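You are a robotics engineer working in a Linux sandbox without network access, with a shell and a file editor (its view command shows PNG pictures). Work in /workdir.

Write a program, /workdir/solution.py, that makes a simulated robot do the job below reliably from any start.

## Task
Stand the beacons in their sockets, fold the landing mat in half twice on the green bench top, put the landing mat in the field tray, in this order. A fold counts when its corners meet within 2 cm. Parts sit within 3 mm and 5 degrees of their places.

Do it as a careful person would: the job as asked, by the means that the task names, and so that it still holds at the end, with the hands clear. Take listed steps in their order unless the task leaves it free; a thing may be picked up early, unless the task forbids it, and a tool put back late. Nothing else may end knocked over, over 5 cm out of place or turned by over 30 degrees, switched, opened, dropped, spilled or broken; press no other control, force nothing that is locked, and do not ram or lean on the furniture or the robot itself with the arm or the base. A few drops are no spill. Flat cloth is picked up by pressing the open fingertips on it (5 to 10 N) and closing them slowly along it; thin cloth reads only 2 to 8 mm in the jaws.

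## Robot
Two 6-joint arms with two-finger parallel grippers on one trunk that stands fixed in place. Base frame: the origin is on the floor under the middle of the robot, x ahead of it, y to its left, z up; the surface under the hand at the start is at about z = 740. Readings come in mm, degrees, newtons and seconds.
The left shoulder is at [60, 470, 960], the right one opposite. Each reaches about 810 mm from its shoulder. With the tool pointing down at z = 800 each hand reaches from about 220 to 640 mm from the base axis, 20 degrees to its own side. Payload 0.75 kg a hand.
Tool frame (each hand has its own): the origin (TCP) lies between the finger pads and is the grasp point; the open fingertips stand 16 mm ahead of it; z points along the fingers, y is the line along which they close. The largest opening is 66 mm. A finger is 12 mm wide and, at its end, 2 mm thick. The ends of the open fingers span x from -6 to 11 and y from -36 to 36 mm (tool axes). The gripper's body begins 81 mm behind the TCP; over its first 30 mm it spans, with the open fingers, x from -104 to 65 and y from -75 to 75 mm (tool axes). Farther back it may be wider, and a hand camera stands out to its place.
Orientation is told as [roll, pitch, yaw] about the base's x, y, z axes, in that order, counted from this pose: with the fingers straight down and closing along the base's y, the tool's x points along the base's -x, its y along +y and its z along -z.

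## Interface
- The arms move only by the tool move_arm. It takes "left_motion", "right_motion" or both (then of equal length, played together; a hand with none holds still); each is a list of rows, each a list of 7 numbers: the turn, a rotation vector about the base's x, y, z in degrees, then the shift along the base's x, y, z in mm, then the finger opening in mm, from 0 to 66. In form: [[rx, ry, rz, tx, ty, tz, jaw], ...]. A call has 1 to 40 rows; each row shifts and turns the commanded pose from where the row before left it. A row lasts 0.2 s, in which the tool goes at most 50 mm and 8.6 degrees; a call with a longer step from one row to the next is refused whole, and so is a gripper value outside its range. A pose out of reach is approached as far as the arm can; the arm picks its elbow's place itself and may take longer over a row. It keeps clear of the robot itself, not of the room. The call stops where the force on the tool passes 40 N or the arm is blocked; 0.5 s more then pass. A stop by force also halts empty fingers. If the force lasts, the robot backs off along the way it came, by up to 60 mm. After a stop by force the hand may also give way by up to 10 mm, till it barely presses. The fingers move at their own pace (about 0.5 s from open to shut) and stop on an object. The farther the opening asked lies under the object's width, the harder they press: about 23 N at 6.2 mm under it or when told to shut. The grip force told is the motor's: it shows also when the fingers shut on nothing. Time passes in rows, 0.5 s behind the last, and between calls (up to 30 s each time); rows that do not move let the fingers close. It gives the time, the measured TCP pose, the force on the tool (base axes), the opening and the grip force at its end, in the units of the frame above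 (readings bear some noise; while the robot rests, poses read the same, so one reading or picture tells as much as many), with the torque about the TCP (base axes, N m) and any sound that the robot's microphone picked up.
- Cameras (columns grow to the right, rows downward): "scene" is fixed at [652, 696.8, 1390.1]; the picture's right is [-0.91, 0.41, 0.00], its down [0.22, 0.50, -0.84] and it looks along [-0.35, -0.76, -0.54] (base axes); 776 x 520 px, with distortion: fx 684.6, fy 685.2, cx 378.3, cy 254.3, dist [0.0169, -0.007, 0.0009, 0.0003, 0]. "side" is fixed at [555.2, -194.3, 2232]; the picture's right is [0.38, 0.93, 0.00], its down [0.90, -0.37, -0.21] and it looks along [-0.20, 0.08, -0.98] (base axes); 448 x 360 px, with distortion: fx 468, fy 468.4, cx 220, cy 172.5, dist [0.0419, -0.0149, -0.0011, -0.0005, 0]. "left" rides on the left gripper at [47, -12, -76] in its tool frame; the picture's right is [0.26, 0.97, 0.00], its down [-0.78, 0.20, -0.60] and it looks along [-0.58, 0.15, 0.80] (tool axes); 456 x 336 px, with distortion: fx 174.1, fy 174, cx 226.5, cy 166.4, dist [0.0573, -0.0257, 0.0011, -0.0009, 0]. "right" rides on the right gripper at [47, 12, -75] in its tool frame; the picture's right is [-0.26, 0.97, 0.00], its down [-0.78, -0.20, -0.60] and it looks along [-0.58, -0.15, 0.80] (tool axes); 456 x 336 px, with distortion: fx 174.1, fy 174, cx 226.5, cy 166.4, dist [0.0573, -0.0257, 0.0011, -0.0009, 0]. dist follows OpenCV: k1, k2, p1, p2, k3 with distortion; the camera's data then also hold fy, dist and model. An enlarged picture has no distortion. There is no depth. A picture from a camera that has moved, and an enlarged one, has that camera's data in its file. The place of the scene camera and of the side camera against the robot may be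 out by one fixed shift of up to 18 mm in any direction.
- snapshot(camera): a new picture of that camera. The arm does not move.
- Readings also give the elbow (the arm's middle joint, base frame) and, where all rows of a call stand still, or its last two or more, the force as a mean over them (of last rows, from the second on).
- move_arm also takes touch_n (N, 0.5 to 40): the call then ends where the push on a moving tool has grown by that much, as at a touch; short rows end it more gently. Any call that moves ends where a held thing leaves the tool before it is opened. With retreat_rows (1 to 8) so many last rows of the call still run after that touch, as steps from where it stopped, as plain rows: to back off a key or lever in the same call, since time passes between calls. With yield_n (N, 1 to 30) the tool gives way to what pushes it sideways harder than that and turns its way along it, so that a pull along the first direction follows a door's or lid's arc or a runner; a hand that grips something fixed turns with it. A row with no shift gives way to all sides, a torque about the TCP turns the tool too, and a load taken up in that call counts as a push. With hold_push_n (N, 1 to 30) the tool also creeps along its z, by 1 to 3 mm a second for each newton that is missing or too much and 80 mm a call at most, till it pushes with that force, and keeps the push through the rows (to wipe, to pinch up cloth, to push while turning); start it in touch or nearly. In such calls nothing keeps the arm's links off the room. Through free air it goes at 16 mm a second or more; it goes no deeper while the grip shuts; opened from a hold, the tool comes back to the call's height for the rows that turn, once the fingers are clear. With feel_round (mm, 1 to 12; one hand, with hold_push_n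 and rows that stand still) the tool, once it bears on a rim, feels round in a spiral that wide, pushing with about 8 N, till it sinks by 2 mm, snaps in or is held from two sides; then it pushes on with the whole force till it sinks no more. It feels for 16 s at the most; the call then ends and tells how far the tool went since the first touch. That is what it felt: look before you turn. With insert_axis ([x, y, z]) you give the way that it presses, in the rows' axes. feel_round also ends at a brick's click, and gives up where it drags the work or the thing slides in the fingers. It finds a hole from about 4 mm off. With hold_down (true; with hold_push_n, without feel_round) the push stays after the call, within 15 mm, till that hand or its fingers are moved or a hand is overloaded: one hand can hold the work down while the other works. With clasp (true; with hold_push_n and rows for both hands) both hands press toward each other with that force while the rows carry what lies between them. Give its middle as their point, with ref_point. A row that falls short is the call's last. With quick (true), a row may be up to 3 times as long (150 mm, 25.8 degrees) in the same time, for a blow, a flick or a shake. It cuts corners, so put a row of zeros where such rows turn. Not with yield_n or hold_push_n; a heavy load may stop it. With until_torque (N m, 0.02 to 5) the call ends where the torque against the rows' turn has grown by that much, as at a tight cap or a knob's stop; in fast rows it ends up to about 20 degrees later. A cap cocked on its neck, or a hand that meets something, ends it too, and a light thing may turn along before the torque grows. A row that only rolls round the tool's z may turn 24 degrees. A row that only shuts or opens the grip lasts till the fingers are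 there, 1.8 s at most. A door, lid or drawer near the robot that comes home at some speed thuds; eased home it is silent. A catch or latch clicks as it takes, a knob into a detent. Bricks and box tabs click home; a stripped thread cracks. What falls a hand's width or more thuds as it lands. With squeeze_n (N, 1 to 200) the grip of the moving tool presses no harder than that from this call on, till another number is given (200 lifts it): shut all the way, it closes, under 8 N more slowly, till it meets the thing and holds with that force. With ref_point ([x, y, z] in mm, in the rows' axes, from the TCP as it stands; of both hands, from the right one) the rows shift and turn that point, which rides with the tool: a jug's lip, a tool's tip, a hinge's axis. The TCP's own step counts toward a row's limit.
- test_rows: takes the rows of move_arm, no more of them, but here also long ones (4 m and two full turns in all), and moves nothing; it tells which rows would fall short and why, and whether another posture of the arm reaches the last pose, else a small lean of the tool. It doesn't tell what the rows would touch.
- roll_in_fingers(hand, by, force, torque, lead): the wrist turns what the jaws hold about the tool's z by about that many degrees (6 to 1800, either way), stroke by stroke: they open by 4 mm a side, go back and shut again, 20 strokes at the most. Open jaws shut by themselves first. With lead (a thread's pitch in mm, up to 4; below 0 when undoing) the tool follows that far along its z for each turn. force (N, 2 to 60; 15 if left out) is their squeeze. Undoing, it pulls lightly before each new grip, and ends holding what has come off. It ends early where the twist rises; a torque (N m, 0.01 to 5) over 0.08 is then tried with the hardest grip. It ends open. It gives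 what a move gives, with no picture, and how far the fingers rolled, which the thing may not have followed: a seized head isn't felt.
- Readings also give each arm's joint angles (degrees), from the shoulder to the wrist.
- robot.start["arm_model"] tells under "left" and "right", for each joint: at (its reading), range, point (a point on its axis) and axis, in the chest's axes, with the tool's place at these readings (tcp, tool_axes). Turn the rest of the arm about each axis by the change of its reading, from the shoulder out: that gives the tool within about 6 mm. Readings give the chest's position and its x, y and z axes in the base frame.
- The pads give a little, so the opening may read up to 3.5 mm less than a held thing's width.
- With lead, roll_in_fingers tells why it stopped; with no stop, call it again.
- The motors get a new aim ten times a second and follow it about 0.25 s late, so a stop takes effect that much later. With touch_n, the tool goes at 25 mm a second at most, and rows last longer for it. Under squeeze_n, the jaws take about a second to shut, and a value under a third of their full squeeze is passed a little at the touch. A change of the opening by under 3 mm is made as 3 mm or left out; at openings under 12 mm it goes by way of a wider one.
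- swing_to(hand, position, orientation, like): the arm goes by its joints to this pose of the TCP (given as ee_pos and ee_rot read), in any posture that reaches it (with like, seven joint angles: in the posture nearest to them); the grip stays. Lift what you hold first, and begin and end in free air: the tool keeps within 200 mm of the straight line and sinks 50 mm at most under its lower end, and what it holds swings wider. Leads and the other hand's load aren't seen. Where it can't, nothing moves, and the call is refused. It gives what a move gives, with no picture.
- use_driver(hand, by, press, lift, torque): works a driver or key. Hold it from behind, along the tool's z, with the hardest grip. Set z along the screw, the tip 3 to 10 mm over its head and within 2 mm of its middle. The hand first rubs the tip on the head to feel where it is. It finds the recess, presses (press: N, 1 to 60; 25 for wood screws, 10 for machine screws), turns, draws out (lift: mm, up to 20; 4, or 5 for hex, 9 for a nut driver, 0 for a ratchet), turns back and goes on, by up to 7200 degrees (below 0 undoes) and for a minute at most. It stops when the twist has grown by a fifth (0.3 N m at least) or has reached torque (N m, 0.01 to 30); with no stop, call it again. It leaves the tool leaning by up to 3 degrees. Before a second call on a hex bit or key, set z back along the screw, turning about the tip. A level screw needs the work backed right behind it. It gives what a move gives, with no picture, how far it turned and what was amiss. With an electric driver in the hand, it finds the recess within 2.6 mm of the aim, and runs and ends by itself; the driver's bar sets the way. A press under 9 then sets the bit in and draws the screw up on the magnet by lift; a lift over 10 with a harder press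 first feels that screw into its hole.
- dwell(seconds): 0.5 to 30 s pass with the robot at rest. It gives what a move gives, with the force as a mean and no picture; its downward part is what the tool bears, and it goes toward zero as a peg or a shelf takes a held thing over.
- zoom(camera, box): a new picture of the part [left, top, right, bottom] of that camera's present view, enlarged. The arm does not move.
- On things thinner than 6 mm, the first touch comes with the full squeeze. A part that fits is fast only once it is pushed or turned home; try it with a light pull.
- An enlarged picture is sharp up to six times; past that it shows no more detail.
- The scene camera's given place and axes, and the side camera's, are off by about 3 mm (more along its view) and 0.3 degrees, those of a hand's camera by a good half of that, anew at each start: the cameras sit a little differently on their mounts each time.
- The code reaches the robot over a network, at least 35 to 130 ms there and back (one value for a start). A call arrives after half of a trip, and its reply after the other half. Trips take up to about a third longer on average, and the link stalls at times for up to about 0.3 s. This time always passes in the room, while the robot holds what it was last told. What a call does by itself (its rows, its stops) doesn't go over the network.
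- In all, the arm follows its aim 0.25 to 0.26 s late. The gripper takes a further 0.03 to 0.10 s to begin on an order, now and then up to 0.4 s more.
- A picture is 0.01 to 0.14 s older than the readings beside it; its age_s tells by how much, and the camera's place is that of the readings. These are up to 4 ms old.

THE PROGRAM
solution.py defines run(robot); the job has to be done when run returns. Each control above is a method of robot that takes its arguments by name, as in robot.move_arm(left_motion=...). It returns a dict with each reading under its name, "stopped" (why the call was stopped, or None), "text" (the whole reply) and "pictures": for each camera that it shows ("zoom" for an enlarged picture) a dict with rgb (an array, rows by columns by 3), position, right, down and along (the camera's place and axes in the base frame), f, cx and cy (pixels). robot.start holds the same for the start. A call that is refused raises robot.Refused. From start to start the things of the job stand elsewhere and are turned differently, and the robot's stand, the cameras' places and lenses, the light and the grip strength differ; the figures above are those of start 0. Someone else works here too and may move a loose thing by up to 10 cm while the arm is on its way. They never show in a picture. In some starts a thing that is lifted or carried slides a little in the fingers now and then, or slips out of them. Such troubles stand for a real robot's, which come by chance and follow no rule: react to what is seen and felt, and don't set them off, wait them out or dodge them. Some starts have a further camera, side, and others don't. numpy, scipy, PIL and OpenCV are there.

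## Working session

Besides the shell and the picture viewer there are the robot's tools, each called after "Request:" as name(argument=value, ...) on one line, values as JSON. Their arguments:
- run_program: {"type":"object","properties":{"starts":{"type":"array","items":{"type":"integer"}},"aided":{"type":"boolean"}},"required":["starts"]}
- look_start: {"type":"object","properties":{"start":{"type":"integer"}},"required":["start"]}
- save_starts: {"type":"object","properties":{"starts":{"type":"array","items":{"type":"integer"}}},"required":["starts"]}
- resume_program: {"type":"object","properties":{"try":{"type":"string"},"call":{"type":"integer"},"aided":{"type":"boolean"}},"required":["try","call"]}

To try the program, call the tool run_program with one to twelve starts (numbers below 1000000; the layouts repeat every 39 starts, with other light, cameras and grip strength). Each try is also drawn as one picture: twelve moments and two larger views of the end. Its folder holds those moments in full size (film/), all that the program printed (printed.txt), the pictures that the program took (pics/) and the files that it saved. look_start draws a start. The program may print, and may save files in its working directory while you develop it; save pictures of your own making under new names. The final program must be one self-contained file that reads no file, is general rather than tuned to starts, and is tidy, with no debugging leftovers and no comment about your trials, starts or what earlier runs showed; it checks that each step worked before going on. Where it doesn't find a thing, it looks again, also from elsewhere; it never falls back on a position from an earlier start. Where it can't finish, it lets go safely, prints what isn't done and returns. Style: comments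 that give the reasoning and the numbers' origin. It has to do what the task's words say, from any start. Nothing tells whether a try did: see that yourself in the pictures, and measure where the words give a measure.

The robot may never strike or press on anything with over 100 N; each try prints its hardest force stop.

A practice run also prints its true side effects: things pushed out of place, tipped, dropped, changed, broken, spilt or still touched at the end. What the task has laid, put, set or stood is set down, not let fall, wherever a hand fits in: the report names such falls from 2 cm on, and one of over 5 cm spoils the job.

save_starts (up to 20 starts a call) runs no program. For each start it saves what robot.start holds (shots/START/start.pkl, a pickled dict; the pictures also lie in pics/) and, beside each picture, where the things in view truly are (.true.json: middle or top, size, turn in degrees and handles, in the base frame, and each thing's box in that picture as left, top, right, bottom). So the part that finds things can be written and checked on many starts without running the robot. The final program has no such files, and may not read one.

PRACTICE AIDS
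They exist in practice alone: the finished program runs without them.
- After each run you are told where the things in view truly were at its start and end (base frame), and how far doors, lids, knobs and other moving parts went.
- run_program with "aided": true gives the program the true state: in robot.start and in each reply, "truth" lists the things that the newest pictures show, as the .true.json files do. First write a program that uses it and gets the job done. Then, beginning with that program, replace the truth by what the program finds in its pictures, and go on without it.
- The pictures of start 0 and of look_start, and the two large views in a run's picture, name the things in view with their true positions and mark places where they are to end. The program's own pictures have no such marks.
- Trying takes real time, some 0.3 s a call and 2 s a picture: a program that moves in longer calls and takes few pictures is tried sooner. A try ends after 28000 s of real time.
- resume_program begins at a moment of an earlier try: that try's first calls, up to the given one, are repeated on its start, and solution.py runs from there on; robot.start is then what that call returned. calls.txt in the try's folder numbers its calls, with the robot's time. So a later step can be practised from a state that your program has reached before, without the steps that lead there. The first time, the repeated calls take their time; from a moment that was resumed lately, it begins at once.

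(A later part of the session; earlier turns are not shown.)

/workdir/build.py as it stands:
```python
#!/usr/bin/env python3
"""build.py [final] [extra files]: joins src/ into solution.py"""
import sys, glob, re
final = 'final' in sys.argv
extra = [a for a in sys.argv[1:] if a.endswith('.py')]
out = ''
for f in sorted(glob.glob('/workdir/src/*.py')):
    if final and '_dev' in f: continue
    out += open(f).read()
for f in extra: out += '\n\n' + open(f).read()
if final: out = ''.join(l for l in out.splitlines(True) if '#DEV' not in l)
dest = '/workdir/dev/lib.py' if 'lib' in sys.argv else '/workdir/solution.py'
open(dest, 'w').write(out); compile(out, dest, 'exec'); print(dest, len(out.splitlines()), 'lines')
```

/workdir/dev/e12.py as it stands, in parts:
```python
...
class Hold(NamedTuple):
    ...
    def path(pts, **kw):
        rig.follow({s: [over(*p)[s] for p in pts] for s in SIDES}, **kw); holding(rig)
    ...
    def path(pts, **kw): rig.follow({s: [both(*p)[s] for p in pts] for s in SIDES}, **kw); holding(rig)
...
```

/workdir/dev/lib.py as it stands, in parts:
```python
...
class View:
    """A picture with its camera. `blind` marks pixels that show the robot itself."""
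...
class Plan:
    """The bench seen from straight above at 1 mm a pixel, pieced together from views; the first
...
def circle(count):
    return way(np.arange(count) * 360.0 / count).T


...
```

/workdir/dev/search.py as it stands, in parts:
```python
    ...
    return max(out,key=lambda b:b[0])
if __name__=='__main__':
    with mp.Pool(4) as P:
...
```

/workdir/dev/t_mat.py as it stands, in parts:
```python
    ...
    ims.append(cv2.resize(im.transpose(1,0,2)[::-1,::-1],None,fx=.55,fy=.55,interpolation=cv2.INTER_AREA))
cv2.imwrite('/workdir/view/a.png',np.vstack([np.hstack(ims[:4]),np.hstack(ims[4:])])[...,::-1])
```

Request:
run_program(starts=[0,2,4,5,8,10,13,17,18,20,31,38], aided=true)

```text
start 0: the program ran to its end; ended at 298 s after 276 calls; force stops 0; side effects: landing mat is still touched; picture: runs/018_start0/film.png
truly, at the start (base frame, mm): landing beacon middle [463.0, -194.0, 769.0], turned 178.0 degrees; landing beacon middle [345.0, -174.0, 769.0], turned -137.0 degrees; landing beacon middle [533.0, -145.0, 769.0], turned -57.0 degrees; landing mat middle [437.0, 200.0, 746.0], its own corners [[235.0, 317.0, 740.0], [302.0, -12.0, 751.0], [563.0, 222.0, 741.0], [589.0, 385.0, 740.0]], 82% lying open; green bench top top [548.0, -120.0, 740.0], turned -90.0 degrees; field tray top [426.0, -445.0, 744.0], turned -90.0 degrees; field tray middle [399.0, -445.0, 754.0], turned -90.0 degrees
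truly, at the end (base frame, mm): landing beacon middle [284.0, -456.0, 773.0], turned -179.0 degrees; landing beacon middle [287.0, -529.0, 773.0], turned -135.0 degrees; landing beacon middle [285.0, -385.0, 773.0], turned -58.0 degrees; landing mat middle [383.0, 35.0, 744.0], its own corners [[317.0, 205.0, 741.0], [327.0, -111.0, 752.0], [316.0, -107.0, 741.0], [316.0, 205.0, 740.0]], 40% lying open; green bench top top [548.0, -120.0, 740.0], turned -90.0 degrees; field tray top [438.0, -454.0, 744.0], turned -89.0 degrees; field tray middle [411.0, -455.0, 754.0], turned -89.0 degrees
GAVE UP lost ['left']

start 2: the program ran to its end; ended at 105 s after 113 calls; force stops 0; side effects: none; picture: runs/018_start2/film.png
truly, at the start (base frame, mm): landing beacon middle [331.0, -243.0, 769.0], turned 90.0 degrees; landing beacon middle [415.0, -256.0, 769.0], turned 14.0 degrees; landing beacon middle [470.0, -159.0, 769.0], turned 15.0 degrees; landing mat middle [445.0, 72.0, 746.0], its own corners [[263.0, 219.0, 740.0], [279.0, -117.0, 753.0], [573.0, 75.0, 741.0], [623.0, 231.0, 740.0]], 80% lying open; green bench top top [548.0, -120.0, 740.0], turned -90.0 degrees; field tray top [426.0, -445.0, 744.0], turned -90.0 degrees; field tray middle [399.0, -445.0, 754.0], turned -90.0 degrees
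truly, at the end (base frame, mm): landing beacon middle [273.0, -517.0, 773.0], turned 90.0 degrees; landing beacon middle [334.0, -436.0, 762.0], turned -40.0 degrees; landing beacon middle [470.0, -159.0, 769.0], turned 15.0 degrees; landing mat middle [445.0, 72.0, 746.0], its own corners [[263.0, 219.0, 740.0], [279.0, -117.0, 753.0], [573.0, 75.0, 741.0], [623.0, 231.0, 740.0]], 80% lying open; green bench top top [548.0, -120.0, 740.0], turned -90.0 degrees; field tray top [426.0, -445.0, 744.0], turned -90.0 degrees; field tray middle [399.0, -445.0, 754.0], turned -90.0 degrees
Trying again: the beacon is not in the fingers
Trying again: the beacon is no longer where it stood
Trying again: the beacon is no longer where it stood
Trying again: the beacon is no longer where it stood
Trying again: the beacon is no longer where it stood
Trying again: the beacon is no longer where it stood
Trying again: the beacon is no longer where it stood
Trying again: the beacon is no longer where it stood
Trying again: the beacon is no longer where it stood
GAVE UP the beacons would not go into their sockets

start 4: the program ran to its end; ended at 274 s after 279 calls; force stops 0; side effects: none; picture: runs/018_start4/film.png
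truly, at the start (base frame, mm): landing beacon middle [278.0, -213.0, 769.0], turned -107.0 degrees; landing beacon middle [379.0, -223.0, 769.0], turned 135.0 degrees; landing beacon middle [469.0, -201.0, 769.0], turned -175.0 degrees; landing mat middle [437.0, 97.0, 746.0], its own corners [[242.0, 228.0, 740.0], [289.0, -107.0, 751.0], [562.0, 111.0, 741.0], [599.0, 272.0, 740.0]], 82% lying open; green bench top top [548.0, -170.0, 740.0], turned -90.0 degrees; field tray top [426.0, -495.0, 744.0], turned -90.0 degrees; field tray middle [399.0, -495.0, 754.0], turned -90.0 degrees
truly, at the end (base frame, mm): landing beacon middle [274.0, -568.0, 773.0], turned -107.0 degrees; landing beacon middle [274.0, -495.0, 773.0], turned 136.0 degrees; landing beacon middle [274.0, -423.0, 773.0], turned -175.0 degrees; landing mat middle [426.0, -486.0, 751.0], its own corners [[421.0, -423.0, 747.0], [427.0, -436.0, 753.0], [422.0, -439.0, 771.0], [399.0, -421.0, 753.0]], 13% lying open; green bench top top [548.0, -170.0, 740.0], turned -90.0 degrees; field tray top [427.0, -495.0, 744.0], turned -90.0 degrees

start 5: the program ran to its end; ended at 333 s after 306 calls; force stops 0; side effects: none; picture: runs/018_start5/film.png
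truly, at the start (base frame, mm): landing beacon middle [367.0, -181.0, 769.0], turned -42.0 degrees; landing beacon middle [456.0, -305.0, 769.0], turned -67.0 degrees; landing beacon middle [582.0, -232.0, 769.0], turned 104.0 degrees; landing mat middle [465.0, 95.0, 746.0], its own corners [[283.0, 242.0, 740.0], [300.0, -95.0, 753.0], [592.0, 98.0, 741.0], [642.0, 254.0, 740.0]], 82% lying open; green bench top top [548.0, -170.0, 740.0], turned -90.0 degrees; field tray top [426.0, -495.0, 744.0], turned -90.0 degrees; field tray middle [399.0, -495.0, 754.0], turned -90.0 degrees
truly, at the end (base frame, mm): landing beacon middle [274.0, -495.0, 773.0], turned -44.0 degrees; landing beacon middle [274.0, -566.0, 773.0], turned -67.0 degrees; landing beacon middle [274.0, -423.0, 773.0], turned 105.0 degrees; landing mat middle [412.0, -507.0, 752.0], its own corners [[348.0, -484.0, 746.0], [462.0, -488.0, 747.0], [396.0, -484.0, 754.0], [335.0, -469.0, 744.0]], 12% lying open; green bench top top [548.0, -170.0, 740.0], turned -90.0 degrees; field tray top [427.0, -495.0, 744.0], turned -90.0 degrees

start 8: the program ran to its end; ended at 347 s after 326 calls; force stops 0; side effects: none; picture: runs/018_start8/film.png
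truly, at the start (base frame, mm): landing beacon middle [452.0, -133.0, 769.0], turned 43.0 degrees; landing beacon middle [564.0, -270.0, 769.0], turned -85.0 degrees; landing beacon middle [298.0, -267.0, 769.0], turned 37.0 degrees; landing mat middle [443.0, 89.0, 746.0], its own corners [[257.0, 231.0, 740.0], [283.0, -105.0, 752.0], [570.0, 95.0, 741.0], [616.0, 253.0, 740.0]], 82% lying open; green bench top top [548.0, -120.0, 740.0], turned -90.0 degrees; field tray top [426.0, -445.0, 744.0], turned -90.0 degrees; field tray middle [399.0, -445.0, 754.0], turned -90.0 degrees
truly, at the end (base frame, mm): landing beacon middle [278.0, -382.0, 773.0], turned 45.0 degrees; landing beacon middle [280.0, -454.0, 773.0], turned -84.0 degrees; landing beacon middle [282.0, -526.0, 773.0], turned 44.0 degrees; landing mat middle [473.0, -19.0, 757.0], its own corners [[386.0, -5.0, 761.0], [425.0, -26.0, 764.0], [530.0, -64.0, 740.0], [381.0, -1.0, 760.0]], 17% lying open; green bench top top [548.0, -120.0, 740.0], turned -90.0 degrees; field tray top [433.0, -450.0, 744.0], turned -89.0 degrees; field tray middle [406.0, -451.0, 754.0], turned -89.0 degrees
GAVE UP spine

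start 10: the program ran to its end; ended at 331 s after 328 calls; force stops 0; side effects: none; picture: runs/018_start10/film.png
truly, at the start (base frame, mm): landing beacon middle [255.0, -115.0, 769.0], turned 94.0 degrees; landing beacon middle [442.0, -183.0, 769.0], turned -176.0 degrees; landing beacon middle [318.0, -227.0, 769.0], turned -79.0 degrees; landing mat middle [477.0, 141.0, 746.0], its own corners [[345.0, 335.0, 740.0], [264.0, 8.0, 752.0], [601.0, 107.0, 741.0], [693.0, 244.0, 740.0]], 82% lying open; green bench top top [548.0, -120.0, 740.0], turned -90.0 degrees; field tray top [426.0, -445.0, 744.0], turned -90.0 degrees; field tray middle [399.0, -445.0, 754.0], turned -90.0 degrees
truly, at the end (base frame, mm): landing beacon middle [273.0, -377.0, 773.0], turned 94.0 degrees; landing beacon middle [273.0, -448.0, 773.0], turned -170.0 degrees; landing beacon middle [273.0, -521.0, 773.0], turned -78.0 degrees; landing mat middle [417.0, -477.0, 752.0], its own corners [[366.0, -420.0, 761.0], [440.0, -461.0, 747.0], [387.0, -443.0, 769.0], [374.0, -439.0, 744.0]], 10% lying open; green bench top top [548.0, -120.0, 740.0], turned -90.0 degrees; field tray top [425.0, -447.0, 744.0], turned -90.0 degrees; field tray middle [398.0, -447.0, 754.0], turned -90.0 degrees
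Trying again: the beacon is no longer where it stood

start 13: the program ran to its end; ended at 130 s after 123 calls; force stops 0; side effects: none; picture: runs/018_start13/film.png
truly, at the start (base frame, mm): landing beacon middle [292.0, -180.0, 769.0], turned -70.0 degrees; landing beacon middle [579.0, -245.0, 769.0], turned -143.0 degrees; landing beacon middle [560.0, -151.0, 769.0], turned 153.0 degrees; landing mat middle [435.0, 163.0, 746.0], its own corners [[211.0, 231.0, 740.0], [354.0, -75.0, 753.0], [552.0, 215.0, 741.0], [539.0, 379.0, 740.0]], 82% lying open; green bench top top [548.0, -120.0, 740.0], turned -90.0 degrees; field tray top [426.0, -445.0, 744.0], turned -90.0 degrees; field tray middle [399.0, -445.0, 754.0], turned -90.0 degrees
truly, at the end (base frame, mm): landing beacon middle [273.0, -507.0, 773.0], turned -71.0 degrees; landing beacon middle [433.0, -200.0, 758.0], turned -63.0 degrees; landing beacon middle [560.0, -151.0, 769.0], turned 153.0 degrees; landing mat middle [435.0, 163.0, 746.0], its own corners [[211.0, 231.0, 740.0], [354.0, -75.0, 753.0], [552.0, 215.0, 741.0], [539.0, 379.0, 740.0]], 82% lying open; green bench top top [548.0, -120.0, 740.0], turned -90.0 degrees; field tray top [427.0, -439.0, 744.0], turned -91.0 degrees; field tray middle [400.0, -439.0, 754.0], turned -91.0 degrees
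Trying again: the beacon is not in the fingers
Trying again: the beacon is no longer where it stood
Trying again: the beacon is no longer where it stood
Trying again: the beacon is no longer where it stood
Trying again: the beacon is no longer where it stood
Trying again: the beacon is no longer where it stood
Trying again: the beacon is no longer where it stood
Trying again: the beacon is no longer where it stood
Trying again: the beacon is no longer where it stood
GAVE UP the beacons would not go into their sockets

start 17: the program ran to its end; ended at 338 s after 318 calls; force stops 0; side effects: none; picture: runs/018_start17/film.png
truly, at the start (base frame, mm): landing beacon middle [424.0, -99.0, 769.0], turned 54.0 degrees; landing beacon middle [465.0, -223.0, 769.0], turned 15.0 degrees; landing beacon middle [271.0, -117.0, 769.0], turned -71.0 degrees; landing mat middle [494.0, 101.0, 746.0], its own corners [[324.0, 262.0, 740.0], [314.0, -74.0, 753.0], [621.0, 95.0, 741.0], [683.0, 245.0, 740.0]], 81% lying open; green bench top top [548.0, -120.0, 740.0], turned -90.0 degrees; field tray top [426.0, -445.0, 744.0], turned -90.0 degrees; field tray middle [399.0, -445.0, 754.0], turned -90.0 degrees
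truly, at the end (base frame, mm): landing beacon middle [276.0, -368.0, 773.0], turned 51.0 degrees; landing beacon middle [275.0, -513.0, 773.0], turned 15.0 degrees; landing beacon middle [276.0, -440.0, 773.0], turned -70.0 degrees; landing mat middle [398.0, -19.0, 747.0], its own corners [[335.0, 33.0, 750.0], [440.0, 4.0, 741.0], [330.0, -4.0, 756.0], [337.0, 5.0, 740.0]], 16% lying open; green bench top top [548.0, -120.0, 740.0], turned -90.0 degrees; field tray top [428.0, -442.0, 744.0], turned -91.0 degrees; field tray middle [401.0, -442.0, 754.0], turned -91.0 degrees
GAVE UP spine

start 18: the program ran to its end; ended at 208 s after 206 calls; force stops 0; side effects: none; picture: runs/018_start18/film.png
truly, at the start (base frame, mm): landing beacon middle [400.0, -185.0, 769.0], turned 49.0 degrees; landing beacon middle [471.0, -207.0, 769.0], turned -140.0 degrees; landing beacon middle [638.0, -199.0, 769.0], turned 74.0 degrees; landing mat middle [429.0, 180.0, 746.0], its own corners [[315.0, 384.0, 740.0], [204.0, 67.0, 753.0], [548.0, 135.0, 741.0], [653.0, 262.0, 740.0]], 81% lying open; green bench top top [548.0, -120.0, 740.0], turned -90.0 degrees; field tray top [426.0, -445.0, 744.0], turned -90.0 degrees; field tray middle [399.0, -445.0, 754.0], turned -90.0 degrees
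truly, at the end (base frame, mm): landing beacon middle [276.0, -508.0, 773.0], turned 50.0 degrees; landing beacon middle [277.0, -436.0, 773.0], turned -138.0 degrees; landing beacon middle [278.0, -365.0, 773.0], turned 58.0 degrees; landing mat middle [450.0, 83.0, 749.0], its own corners [[363.0, 205.0, 740.0], [386.0, -12.0, 752.0], [400.0, -10.0, 740.0], [334.0, 173.0, 740.0]], 34% lying open; green bench top top [548.0, -120.0, 740.0], turned -90.0 degrees; field tray top [430.0, -438.0, 744.0], turned -91.0 degrees; field tray middle [403.0, -438.0, 754.0], turned -91.0 degrees
GAVE UP lost ['left', 'right']

start 20: the program ran to its end; ended at 210 s after 202 calls; force stops 0; side effects: none; picture: runs/018_start20/film.png
truly, at the start (base frame, mm): landing beacon middle [581.0, -246.0, 769.0], turned 111.0 degrees; landing beacon middle [480.0, -294.0, 769.0], turned 92.0 degrees; landing beacon middle [421.0, -218.0, 769.0], turned 106.0 degrees; landing mat middle [477.0, 102.0, 746.0], its own corners [[311.0, 267.0, 740.0], [294.0, -69.0, 752.0], [604.0, 93.0, 741.0], [670.0, 243.0, 740.0]], 82% lying open; green bench top top [548.0, -170.0, 740.0], turned -90.0 degrees; field tray top [426.0, -495.0, 744.0], turned -90.0 degrees; field tray middle [399.0, -495.0, 754.0], turned -90.0 degrees
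truly, at the end (base frame, mm): landing beacon middle [581.0, -246.0, 769.0], turned 111.0 degrees; landing beacon middle [285.0, -570.0, 773.0], turned 93.0 degrees; landing beacon middle [283.0, -498.0, 773.0], turned 106.0 degrees; landing mat middle [477.0, 102.0, 746.0], its own corners [[311.0, 267.0, 740.0], [294.0, -69.0, 752.0], [604.0, 93.0, 741.0], [670.0, 243.0, 740.0]], 82% lying open; green bench top top [548.0, -170.0, 740.0], turned -90.0 degrees; field tray top [436.0, -496.0, 744.0], turned -89.0 degrees; field tray middle [409.0, -496.0, 754.0], turned -89.0 degrees
Trying again: the beacon is no longer where it stood
Trying again: the beacon is no longer where it stood
Trying again: the beacon is no longer where it stood
Trying again: the beacon is no longer where it stood
Trying again: the beacon is no longer where it stood
Trying again: the beacon is no longer where it stood
Trying again: the beacon is no longer where it stood
Trying again: the beacon is no longer where it stood
GAVE UP the beacons would not go into their sockets

start 31: the program ran to its end; ended at 322 s after 314 calls; force stops 0; side effects: none; picture: runs/018_start31/film.png
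truly, at the start (base frame, mm): landing beacon middle [471.0, -223.0, 769.0], turned -65.0 degrees; landing beacon middle [469.0, -142.0, 769.0], turned 3.0 degrees; landing beacon middle [273.0, -230.0, 769.0], turned 86.0 degrees; landing mat middle [482.0, 142.0, 746.0], its own corners [[259.0, 214.0, 740.0], [394.0, -94.0, 752.0], [600.0, 190.0, 741.0], [590.0, 355.0, 740.0]], 82% lying open; green bench top top [548.0, -120.0, 740.0], turned -90.0 degrees; field tray top [426.0, -445.0, 744.0], turned -90.0 degrees; field tray middle [399.0, -445.0, 754.0], turned -90.0 degrees
truly, at the end (base frame, mm): landing beacon middle [278.0, -442.0, 773.0], turned -35.0 degrees; landing beacon middle [278.0, -370.0, 773.0], turned 4.0 degrees; landing beacon middle [277.0, -514.0, 773.0], turned 85.0 degrees; landing mat middle [433.0, -471.0, 750.0], its own corners [[376.0, -425.0, 744.0], [495.0, -385.0, 744.0], [374.0, -422.0, 774.0], [392.0, -430.0, 746.0]], 17% lying open; green bench top top [548.0, -120.0, 740.0], turned -90.0 degrees; field tray top [430.0, -443.0, 744.0], turned -90.0 degrees; two-way radio middle [763.0, 400.0, 832.0], turned -94.0 degrees; field tray middle [403.0, -443.0, 754.0], turned -90.0 degrees

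start 38: the program ran to its end; ended at 251 s after 235 calls; force stops 0; side effects: landing mat is still touched; picture: runs/018_start38/film.png
truly, at the start (base frame, mm): landing beacon middle [330.0, -351.0, 769.0], turned -96.0 degrees; landing beacon middle [505.0, -340.0, 769.0], turned -62.0 degrees; landing beacon middle [472.0, -124.0, 769.0], turned 8.0 degrees; landing mat middle [395.0, 24.0, 746.0], its own corners [[238.0, 198.0, 740.0], [202.0, -137.0, 752.0], [521.0, 8.0, 741.0], [595.0, 154.0, 740.0]], 81% lying open; green bench top top [548.0, -220.0, 740.0], turned -90.0 degrees; field tray top [426.0, -545.0, 744.0], turned -90.0 degrees; field tray middle [399.0, -545.0, 754.0], turned -90.0 degrees; pencil middle [735.0, 634.0, 829.0], turned -25.0 degrees; pen middle [740.0, 604.0, 815.0], turned 33.0 degrees; red spares box lid flap middle [398.0, 865.0, 741.0], turned to 0.0 degrees (shut 90.0, open 0.0); pen middle [764.0, 592.0, 815.0], turned 95.0 degrees; marker pen middle [764.0, 637.0, 811.0], turned 21.0 degrees; pen pot middle [763.0, 621.0, 789.0], turned -86.0 degrees; pencil middle [792.0, 607.0, 829.0], turned 154.0 degrees; pen middle [787.0, 636.0, 815.0], turned -148.0 degrees
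truly, at the end (base frame, mm): landing beacon middle [273.0, -613.0, 773.0], turned -135.0 degrees; landing beacon middle [276.0, -540.0, 773.0], turned -62.0 degrees; landing beacon middle [277.0, -469.0, 773.0], turned 9.0 degrees; landing mat middle [395.0, 30.0, 745.0], its own corners [[203.0, 177.0, 740.0], [302.0, -151.0, 759.0], [534.0, 26.0, 741.0], [551.0, 208.0, 740.0]], 79% lying open; green bench top top [548.0, -220.0, 740.0], turned -90.0 degrees; field tray top [428.0, -544.0, 744.0], turned -91.0 degrees; field tray middle [401.0, -543.0, 754.0], turned -91.0 degrees
truly, parts that move: red spares box lid flap turns from 90 (shut) to 0 (open) degrees: 0 at the start, 0 to 0 on the way, 0 at the end
GAVE UP lost ['left']
```

```bash
cd /workdir; for s in 0 4 5 8 10 17 18 31 38; do echo == $s; grep -E '^(PREDRAG|PINCH|LAID|PULLED|F1BEFORE|FOLD1|F2 holds|DRAGGED|F2BEFORE|FOLD2|GATHER|CARRIED|END|GAVE)' runs/018_start$s/log.txt | sed 's/, /,/g' | cut -c1-190; done
```

```text
== 0
PREDRAG left 26 [236,320]
PINCH {'left': 1.6,'right': 1.7}
LAID 0 OK [[319,-99,5],[333,253,2]] spacing 353 sides [268,259]
LAID 1 OK [[318,-95,6],[335,256,3]] spacing 352 sides [267,255]
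LAID 2 BAD [[390,-94,0],[350,247,6]] spacing 344 sides [221,245]
LAID 0 OK [[320,-98,0],[332,250,1]] spacing 349 sides [269,261]
F1BEFORE [[344,245,16],[324,-95,20],[316,-99,3],[336,251,0]] tips [[341,239,7],[325,-82,5]] aim [[334,252],[317,-94]] off [12,14]
FOLD1 [[334,248,9],[311,-95,4],[316,-99,0],[336,251,0]] err [-2,-3,9] [-5,4,4] rel tips [[-7,9,2],[-13,-14,-1]]
F2 holds [[326,-95],[460,-98]] 26 gap 27 spare [21,31] stand 43
PINCH {'left': 0.0,'right': 1.7}
PINCH {'left': 0.0}
GAVE UP lost ['left']
== 4
PINCH {'left': 1.8,'right': 1.8}
LAID 1 OK [[318,-109,11],[315,248,4]] spacing 357 sides [256,267]
LAID 2 BAD [[340,-111,23],[374,222,0]] spacing 336 sides [236,216]
LAID 0 BAD [[336,-106,28],[317,238,0]] spacing 346 sides [239,264]
LAID 1 BAD [[337,-106,27],[307,237,1]] spacing 346 sides [241,273]
LAID 2 BAD [[339,-109,29],[374,220,0]] spacing 332 sides [237,217]
F1BEFORE [[412,201,5],[302,-99,2],[288,-101,16],[409,204,0]] tips [[409,192,8],[304,-84,7]] aim [[409,207],[293,-93]] off [14,14]
FOLD1 [[395,208,6],[303,-99,1],[285,-99,13],[401,209,0]] err [-6,-1,6] [18,0,-12] rel tips [[-14,16,-2],[-2,-15,-6]]
F2 holds [[308,-103],[421,-129]] 32 gap 30 spare [41,72] stand 18
PINCH {'left': 1.8,'right': 1.8}
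DRAGGED [[405,82,4],[320,-166,130],[441,-201,26],[372,90,0]]
F2BEFORE [[410,83,1],[406,66,3],[418,9,102],[361,73,0]] tips [[405,63,19],[503,67,49]] aim [[386,76],[514,102]] off [16,13]
FOLD2 [[410,83,1],[404,68,10],[378,70,25],[360,72,0]] spread 51 rel tips [[-2,6,-9],[-28,8,6]]
GATHER [0.3,-0.9] jaws 36 o 8.6 [[405,86,2],[397,72,7],[371,81,15],[350,73,0]] spread 57
GATHER [0.9,0.3] jaws 60 o 2.2 [[379,80,1],[381,75,6],[358,80,19],[362,81,4]] spread 28
PINCH {'right': 1.8}
CARRIED 1.4
END [[419,-430,7],[425,-443,13],[420,-446,31],[397,-428,13]] spread 34 tray [424,-502]
== 5
PINCH {'left': 1.7,'right': 1.4}
LAID 2 BAD [[376,-59,0],[336,186,18]] spacing 248 sides [230,253]
LAID 0 BAD [[306,-76,0],[327,191,31]] spacing 269 sides [285,252]
LAID 1 BAD [[311,-75,0],[330,189,27]] spacing 265 sides [278,252]
LAID 2 BAD [[373,-94,9],[335,188,25]] spacing 284 sides [226,249]
LAID 0 BAD [[349,-89,0],[336,191,26]] spacing 281 sides [247,246]
F1BEFORE [[347,178,17],[357,-82,18],[337,-95,0],[341,188,21]] tips [[349,174,8],[356,-74,8]] aim [[343,187],[350,-88]] off [13,14]
FOLD1 [[336,176,13],[348,-84,14],[325,-97,0],[340,189,21]] err [-4,-13,-8] [23,13,14] rel tips [[-13,1,5],[-8,-10,6]]
F2 holds [[344,-94],[472,-104]] 28 gap 28 spare [18,23] stand 58
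PINCH {'left': 1.7,'right': 1.8}
DRAGGED [[341,15,7],[361,-163,173],[324,-158,140],[345,27,26]]
F2BEFORE [[338,-21,1],[492,-20,6],[356,-21,23],[336,7,28]] tips [[371,-12,9],[488,33,9]] aim [[337,-10],[509,54]] off [15,9]
FOLD2 [[334,-22,3],[489,-27,5],[353,-18,27],[337,12,29]] spread 159 rel tips [[117,-15,-4],[-19,-6,18]]
GATHER [1.0,-0.0] jaws 60 o 2.2 [[345,-13,1],[466,-25,5],[397,-15,20],[317,3,6]] spread 152
GATHER [-0.0,-1.0] jaws 45 o 0.0 [[344,-12,1],[466,-25,5],[397,-14,21],[317,3,6]] spread 152
PINCH {'right': 1.8}
CARRIED 1.8
END [[348,-492,6],[462,-496,7],[395,-492,14],[335,-477,4]] spread 128 tray [426,-500]
== 8
PINCH {'left': 1.7,'right': 1.7}
LAID 2 BAD [[348,-109,0],[331,212,25]] spacing 322 sides [241,244]
LAID 0 BAD [[315,-110,0],[339,197,31]] spacing 310 sides [268,238]
LAID 1 BAD [[326,-80,0],[333,201,29]] spacing 283 sides [262,243]
LAID 2 BAD [[373,-102,12],[352,202,9]] spacing 305 sides [217,238]
LAID 0 BAD [[326,-105,0],[337,195,26]] spacing 301 sides [259,245]
F1BEFORE [[365,186,12],[324,-103,6],[302,-106,0],[354,206,18]] tips [[365,179,9],[325,-85,6]] aim [[359,193],[316,-96]] off [13,12]
FOLD1 [[353,188,13],[318,-99,3],[302,-106,0],[352,203,18]] err [1,-15,-5] [16,7,3] rel tips [[-12,9,4],[-7,-14,-3]]
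F2 holds [[327,-101],[446,-108]] 30 gap 27 spare [26,43] stand 38
PINCH {'left': 1.7,'right': 1.8}
DRAGGED [[370,26,13],[330,-179,161],[469,-185,48],[378,40,22]]
F2BEFORE [[394,5,22],[415,-10,16],[534,-58,0],[383,1,24]] tips [[422,6,16],[534,50,60]] aim [[382,1],[536,105]] off [21,11]
FOLD2 [[387,2,21],[415,-10,26],[531,-58,0],[382,7,20]] spread 164 rel tips [[-7,-16,10],[109,-64,-16]]
GATHER [0.0,-1.0] jaws 60 o 0.0 [[387,2,20],[415,-10,26],[531,-58,0],[382,6,20]] spread 163
GATHER [1.0,0.0] jaws 60 o 0.0 [[387,2,20],[426,-19,25],[530,-58,0],[382,6,20]] spread 162
PINCH {'right': 0.0}
PINCH {'right': 0.0}
GAVE UP spine
== 10
PINCH {'left': 0.0,'right': 1.5}
PINCH {'left': 1.9}
LAID 1 BAD [[384,-65,0],[356,268,6]] spacing 334 sides [228,230]
LAID 2 BAD [[363,-82,0],[356,228,0]] spacing 310 sides [242,234]
LAID 0 BAD [[309,-84,0],[335,232,3]] spacing 317 sides [284,253]
LAID 1 BAD [[346,-71,0],[345,222,6]] spacing 293 sides [258,241]
LAID 2 BAD [[374,-89,0],[372,219,0]] spacing 308 sides [235,224]
F1BEFORE [[380,222,5],[385,-71,27],[369,-91,0],[373,210,0]] tips [[378,212,8],[382,-75,9]] aim [[370,223],[375,-89]] off [13,15]
FOLD1 [[374,224,2],[377,-83,9],[368,-91,0],[374,212,0]] err [0,12,2] [9,8,9] rel tips [[-3,12,-6],[-5,-8,0]]
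F2 holds [[375,-90],[496,-97]] 30 gap 28 spare [10,-2] stand 87
PINCH {'left': 1.7,'right': 1.7}
DRAGGED [[363,65,3],[391,-173,189],[376,-181,180],[356,53,0]]
F2BEFORE [[359,53,0],[477,-2,7],[355,17,11],[350,29,0]] tips [[353,33,9],[450,57,10]] aim [[343,46],[467,76]] off [6,21]
FOLD2 [[359,51,0],[476,-5,4],[344,19,21],[349,30,0]] spread 135 rel tips [[122,-38,-5],[-9,-14,12]]
GATHER [0.2,-1.0] jaws 60 o 1.9 [[362,66,0],[475,20,3],[345,29,19],[352,36,0]] spread 131
GATHER [1.0,0.2] jaws 60 o 2.2 [[346,50,5],[458,11,3],[359,11,21],[356,31,1]] spread 119
PINCH {'right': 2.0}
CARRIED 2.0
END [[364,-428,21],[438,-469,7],[385,-451,29],[372,-447,4]] spread 86 tray [422,-455]
== 17
PINCH {'left': 1.8,'right': 1.8}
LAID 2 BAD [[335,-101,0],[340,230,0]] spacing 331 sides [256,251]
LAID 0 BAD [[328,-100,0],[331,225,5]] spacing 325 sides [261,257]
LAID 1 BAD [[319,-106,0],[311,221,4]] spacing 327 sides [267,273]
LAID 2 BAD [[336,-105,0],[380,204,0]] spacing 312 sides [256,222]
LAID 0 BAD [[325,-97,0],[360,213,0]] spacing 312 sides [261,234]
F1BEFORE [[404,197,7],[307,-96,5],[279,-92,0],[395,196,0]] tips [[399,188,8],[308,-79,6]] aim [[396,203],[297,-90]] off [13,14]
FOLD1 [[406,204,5],[299,-94,3],[279,-93,0],[392,196,0]] err [14,8,5] [20,-1,3] rel tips [[7,15,-3],[-9,-14,-3]]
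F2 holds [[303,-97],[421,-127]] 30 gap 28 spare [49,74] stand 15
PINCH {'left': 1.8,'right': 1.5}
DRAGGED [[352,64,5],[321,-178,183],[298,-171,170],[335,56,0]]
F2BEFORE [[338,39,3],[459,3,3],[336,11,9],[329,16,0]] tips [[356,22,8],[441,59,8]] aim [[333,28],[446,78]] off [19,13]
FOLD2 [[340,36,3],[459,-3,2],[339,16,20],[331,13,0]] spread 129 rel tips [[102,-25,-6],[-17,-6,12]]
GATHER [1.0,0.2] jaws 60 o 2.9 [[339,34,14],[441,-9,1],[330,-5,22],[332,9,0]] spread 113
GATHER [0.2,-1.0] jaws 60 o 4.0 [[331,39,10],[434,9,1],[325,0,16],[333,10,0]] spread 110
PINCH {'right': 0.0}
PINCH {'right': 0.0}
GAVE UP spine
== 18
PREDRAG right 77 [185,66]
PINCH {'left': 1.6,'right': 1.8}
LAID 0 BAD [[385,16,0],[332,196,5]] spacing 188 sides [252,257]
LAID 1 BAD [[374,15,0],[315,193,2]] spacing 188 sides [259,274]
LAID 2 BAD [[373,-2,0],[344,192,16]] spacing 197 sides [249,247]
LAID 0 BAD [[377,-9,0],[329,181,0]] spacing 196 sides [248,266]
LAID 1 BAD [[382,-7,0],[341,183,0]] spacing 195 sides [245,256]
F1BEFORE [[367,212,11],[401,-11,44],[388,-17,0],[322,166,0]] tips [[369,208,11],[397,-8,25]] aim [[332,184],[388,-17]] off [12,13]
FOLD1 [[352,198,0],[374,-19,12],[388,-17,0],[322,166,0]] err [29,32,0] [-14,-2,12] rel tips [[-18,-10,-11],[-23,-11,-13]]
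F2 holds [[407,-77],[498,-23]] 36 gap 27 spare [-4,-62] stand 71
PINCH {'left': 0.0,'right': 0.0}
PINCH {'left': 0.0,'right': 0.0}
GAVE UP lost ['left','right']
== 31
PINCH {'left': 0.0,'right': 1.6}
PINCH {'left': 1.8}
LAID 1 BAD [[329,-21,12],[347,267,4]] spacing 289 sides [271,243]
LAID 2 BAD [[401,-8,4],[353,240,0]] spacing 253 sides [231,239]
LAID 0 BAD [[362,-58,31],[356,245,2]] spacing 305 sides [224,236]
LAID 1 BAD [[347,-70,32],[340,241,4]] spacing 313 sides [234,247]
LAID 2 BAD [[365,-73,32],[380,227,0]] spacing 302 sides [220,220]
F1BEFORE [[397,220,4],[353,-73,22],[342,-87,13],[383,229,0]] tips [[391,211,6],[354,-60,6]] aim [[387,226],[346,-72]] off [15,13]
FOLD1 [[392,227,7],[355,-77,5],[347,-85,22],[382,229,0]] err [10,-2,7] [8,8,-17] rel tips [[1,16,1],[1,-17,-1]]
F2 holds [[364,-76],[457,-86]] 38 gap 29 spare [39,9] stand 64
PINCH {'left': 1.3,'right': 1.6}
DRAGGED [[388,55,6],[391,-198,196],[346,-171,177],[375,53,10]]
F2BEFORE [[383,38,6],[516,82,17],[406,24,25],[371,30,9]] tips [[422,38,15],[509,57,62]] aim [[377,33],[526,118]] off [17,13]
FOLD2 [[382,38,7],[516,86,7],[394,26,28],[370,29,9]] spread 157 rel tips [[94,48,-8],[-28,-13,13]]
GATHER [1.0,0.2] jaws 60 o 1.9 [[387,46,1],[492,81,6],[373,38,29],[386,39,0]] spread 129
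GATHER [0.2,-1.0] jaws 38 o 1.9 [[384,48,1],[497,69,5],[373,45,29],[386,39,0]] spread 129
PINCH {'right': 2.1}
CARRIED 1.9
END [[372,-425,4],[491,-385,4],[370,-422,34],[388,-430,6]] spread 130 tray [426,-444]
== 38
PREDRAG left 21 [241,196]
PREDRAG right 65 [197,-117]
PINCH {'left': 0.0,'right': 1.6}
PINCH {'left': 0.0}
PINCH {'left': 0.0}
GAVE UP lost ['left']
```

```bash
cd /workdir
cat > dev/kv.py <<'EOF'
#!/usr/bin/env python3
"""kv.py ncols width view_index pkl... -> view/a.png (view_index may be a comma list; pN = plan of view N)"""
import sys, pickle, cv2, numpy as np, os
exec(open('/workdir/dev/lib.py').read())
def load(f):
    d = pickle.load(open(f, 'rb')); vs = []
    for w in d['views']:
        v = View.__new__(View); v.__dict__.update(w); vs.append(v)
    d['views'] = vs; return d
if __name__ == '__main__':
    nc, w, idx = int(sys.argv[1]), int(sys.argv[2]), sys.argv[3].split(','); ims = []
    for f in sys.argv[4:]:
        d = load(f)
        for i in idx:
            if i[0] == 'p':
                v = d['views'][int(i[1:])]; o = d['own'][:, :2]; c = (o.min(0) + o.max(0)) / 2; h = np.array([max(130, np.ptp(o[:, 0]) / 2 + 50), max(130, np.ptp(o[:, 1]) / 2 + 40)])
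                if 'fold1' in f: c[0] += 70
                if 'fold2' in f or 'gath' in f or 'end' in f: c += [60, -60]
                P = Plan([v], c - h, c + h); im = np.clip(P.rgb, 0, 255).astype(np.uint8)
                for k, p in enumerate(o): cv2.circle(im, tuple(int(x) for x in p - P.low), 2, [(0, 0, 255), (0, 255, 255), (255, 0, 255), (255, 255, 0)][k], -1)
                im = np.ascontiguousarray(im.transpose(1, 0, 2)[::-1, ::-1])
            else: im = d['views'][int(i)].rgb
            im = cv2.resize(im[..., ::-1], (w, int(im.shape[0] * w / im.shape[1])), interpolation=cv2.INTER_AREA if w < im.shape[1] else cv2.INTER_CUBIC)
            cv2.putText(im, f.split('/')[-2].split('start')[-1] + ' ' + os.path.basename(f)[:-4], (3, 14), 0, 0.45, (0, 255, 255), 1); ims.append(im)
    H = max(i.shape[0] for i in ims); ims = [np.pad(i, ((0, H - i.shape[0]), (0, 0), (0, 0))) for i in ims]
    while len(ims) % nc: ims.append(np.zeros_like(ims[0]))
    cv2.imwrite('/workdir/view/a.png', np.vstack([np.hstack(ims[r:r + nc]) for r in range(0, len(ims), nc)]))
EOF
./build.py lib; python3 dev/kv.py 4 400 0 $(for s in 0 4 5 8 10 17 18 31; do ls runs/018_start$s/k0[12]_drape*.pkl; done); for s in 0 4 5 8 10 17 18 31; do grep -m2 '^HANG' runs/018_start$s/log.txt | sed 's/, /,/g'; done
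```

```text
/workdir/dev/lib.py 1096 lines
HANG [[273,252,390],[265,-94,404],[305,-86,77],[266,251,79]] [[265,241,1122],[264,-76,1130]]
HANG [[271,256,387],[268,-98,385],[290,-80,65],[244,261,83]] [[264,245,1118],[268,-80,1112]]
HANG [[253,245,384],[264,-94,383],[303,-85,64],[251,253,67]] [[258,238,1128],[263,-77,1125]]
HANG [[349,251,377],[365,-89,366],[365,-90,66],[331,260,66]] [[353,244,1122],[365,-73,1112]]
HANG [[352,247,391],[357,-97,396],[387,-78,54],[337,265,70]] [[355,240,1129],[360,-76,1127]]
HANG [[259,250,382],[264,-94,384],[300,-60,56],[235,219,73]] [[264,243,1120],[263,-79,1110]]
HANG [[354,247,390],[360,-96,382],[389,-86,67],[344,256,75]] [[357,242,1129],[357,-75,1124]]
HANG [[262,249,384],[270,-101,378],[295,-95,80],[267,218,78]] [[265,243,1125],[268,-81,1119]]
HANG [[342,245,382],[343,-80,414],[376,-67,71],[328,273,92]] [[339,234,1126],[341,-70,1130]]
HANG [[361,256,376],[362,-84,387],[401,-61,80],[365,256,88]] [[358,245,1121],[362,-83,1108]]
HANG [[354,253,392],[362,-96,385],[393,-76,73],[349,264,83]] [[354,242,1132],[358,-75,1129]]
HANG [[261,256,376],[269,-103,373],[283,-89,80],[270,231,77]] [[263,245,1117],[265,-82,1115]]
HANG [[267,250,384],[264,-85,389],[324,-30,103],[248,219,78]] [[265,243,1125],[262,-79,1109]]
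HANG [[267,253,377],[268,-85,387],[300,-1,108],[239,210,78]] [[265,245,1118],[267,-81,1108]]
HANG [[266,247,383],[268,-90,407],[309,-43,67],[256,277,105]] [[262,238,1127],[266,-76,1130]]
HANG [[358,252,377],[358,-96,381],[364,-46,71],[346,285,103]] [[354,244,1121],[357,-81,1106]]
```

View /workdir/view/a.png

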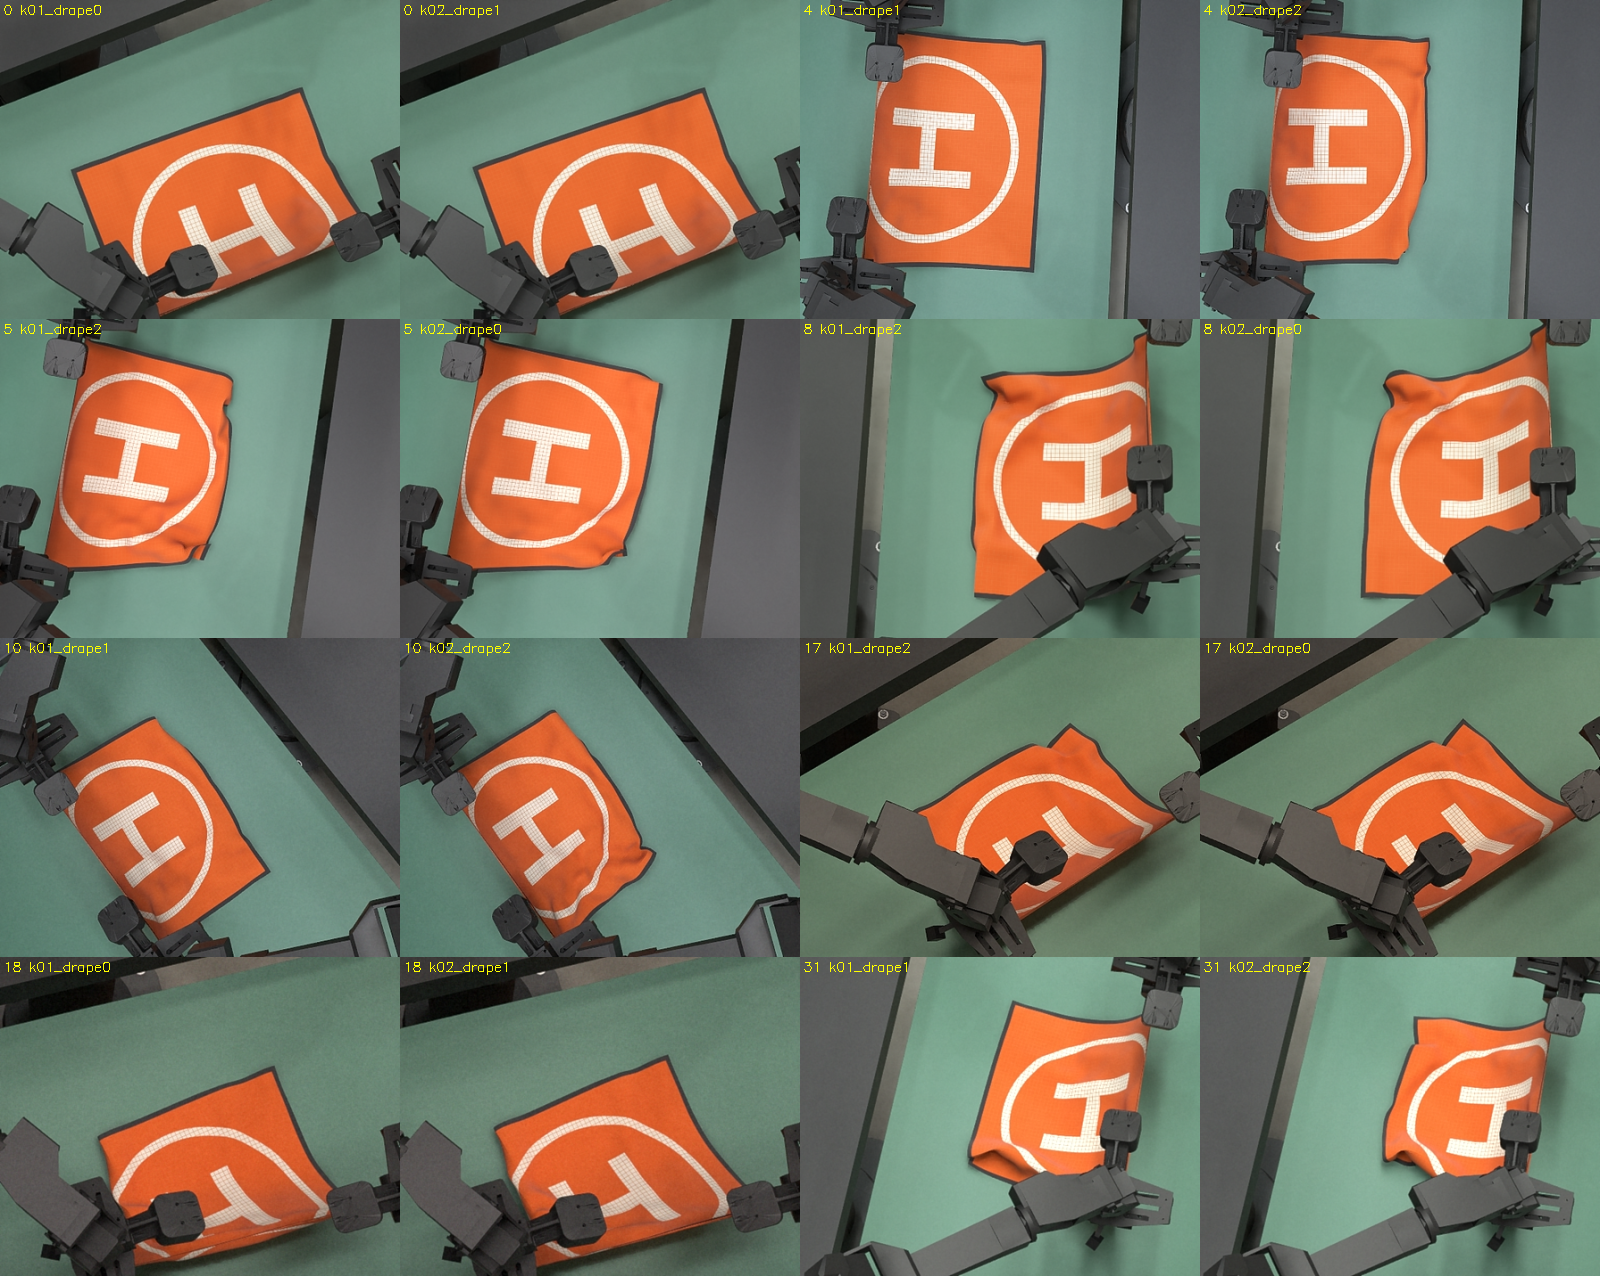

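```bash
cd /workdir && python3 dev/kv.py 4 400 0,1 $(for s in 4 5 10 17; do ls runs/018_start$s/k*_{fold1,dragged,fold2}.pkl | sort; done)
```

```text
(no output)
```

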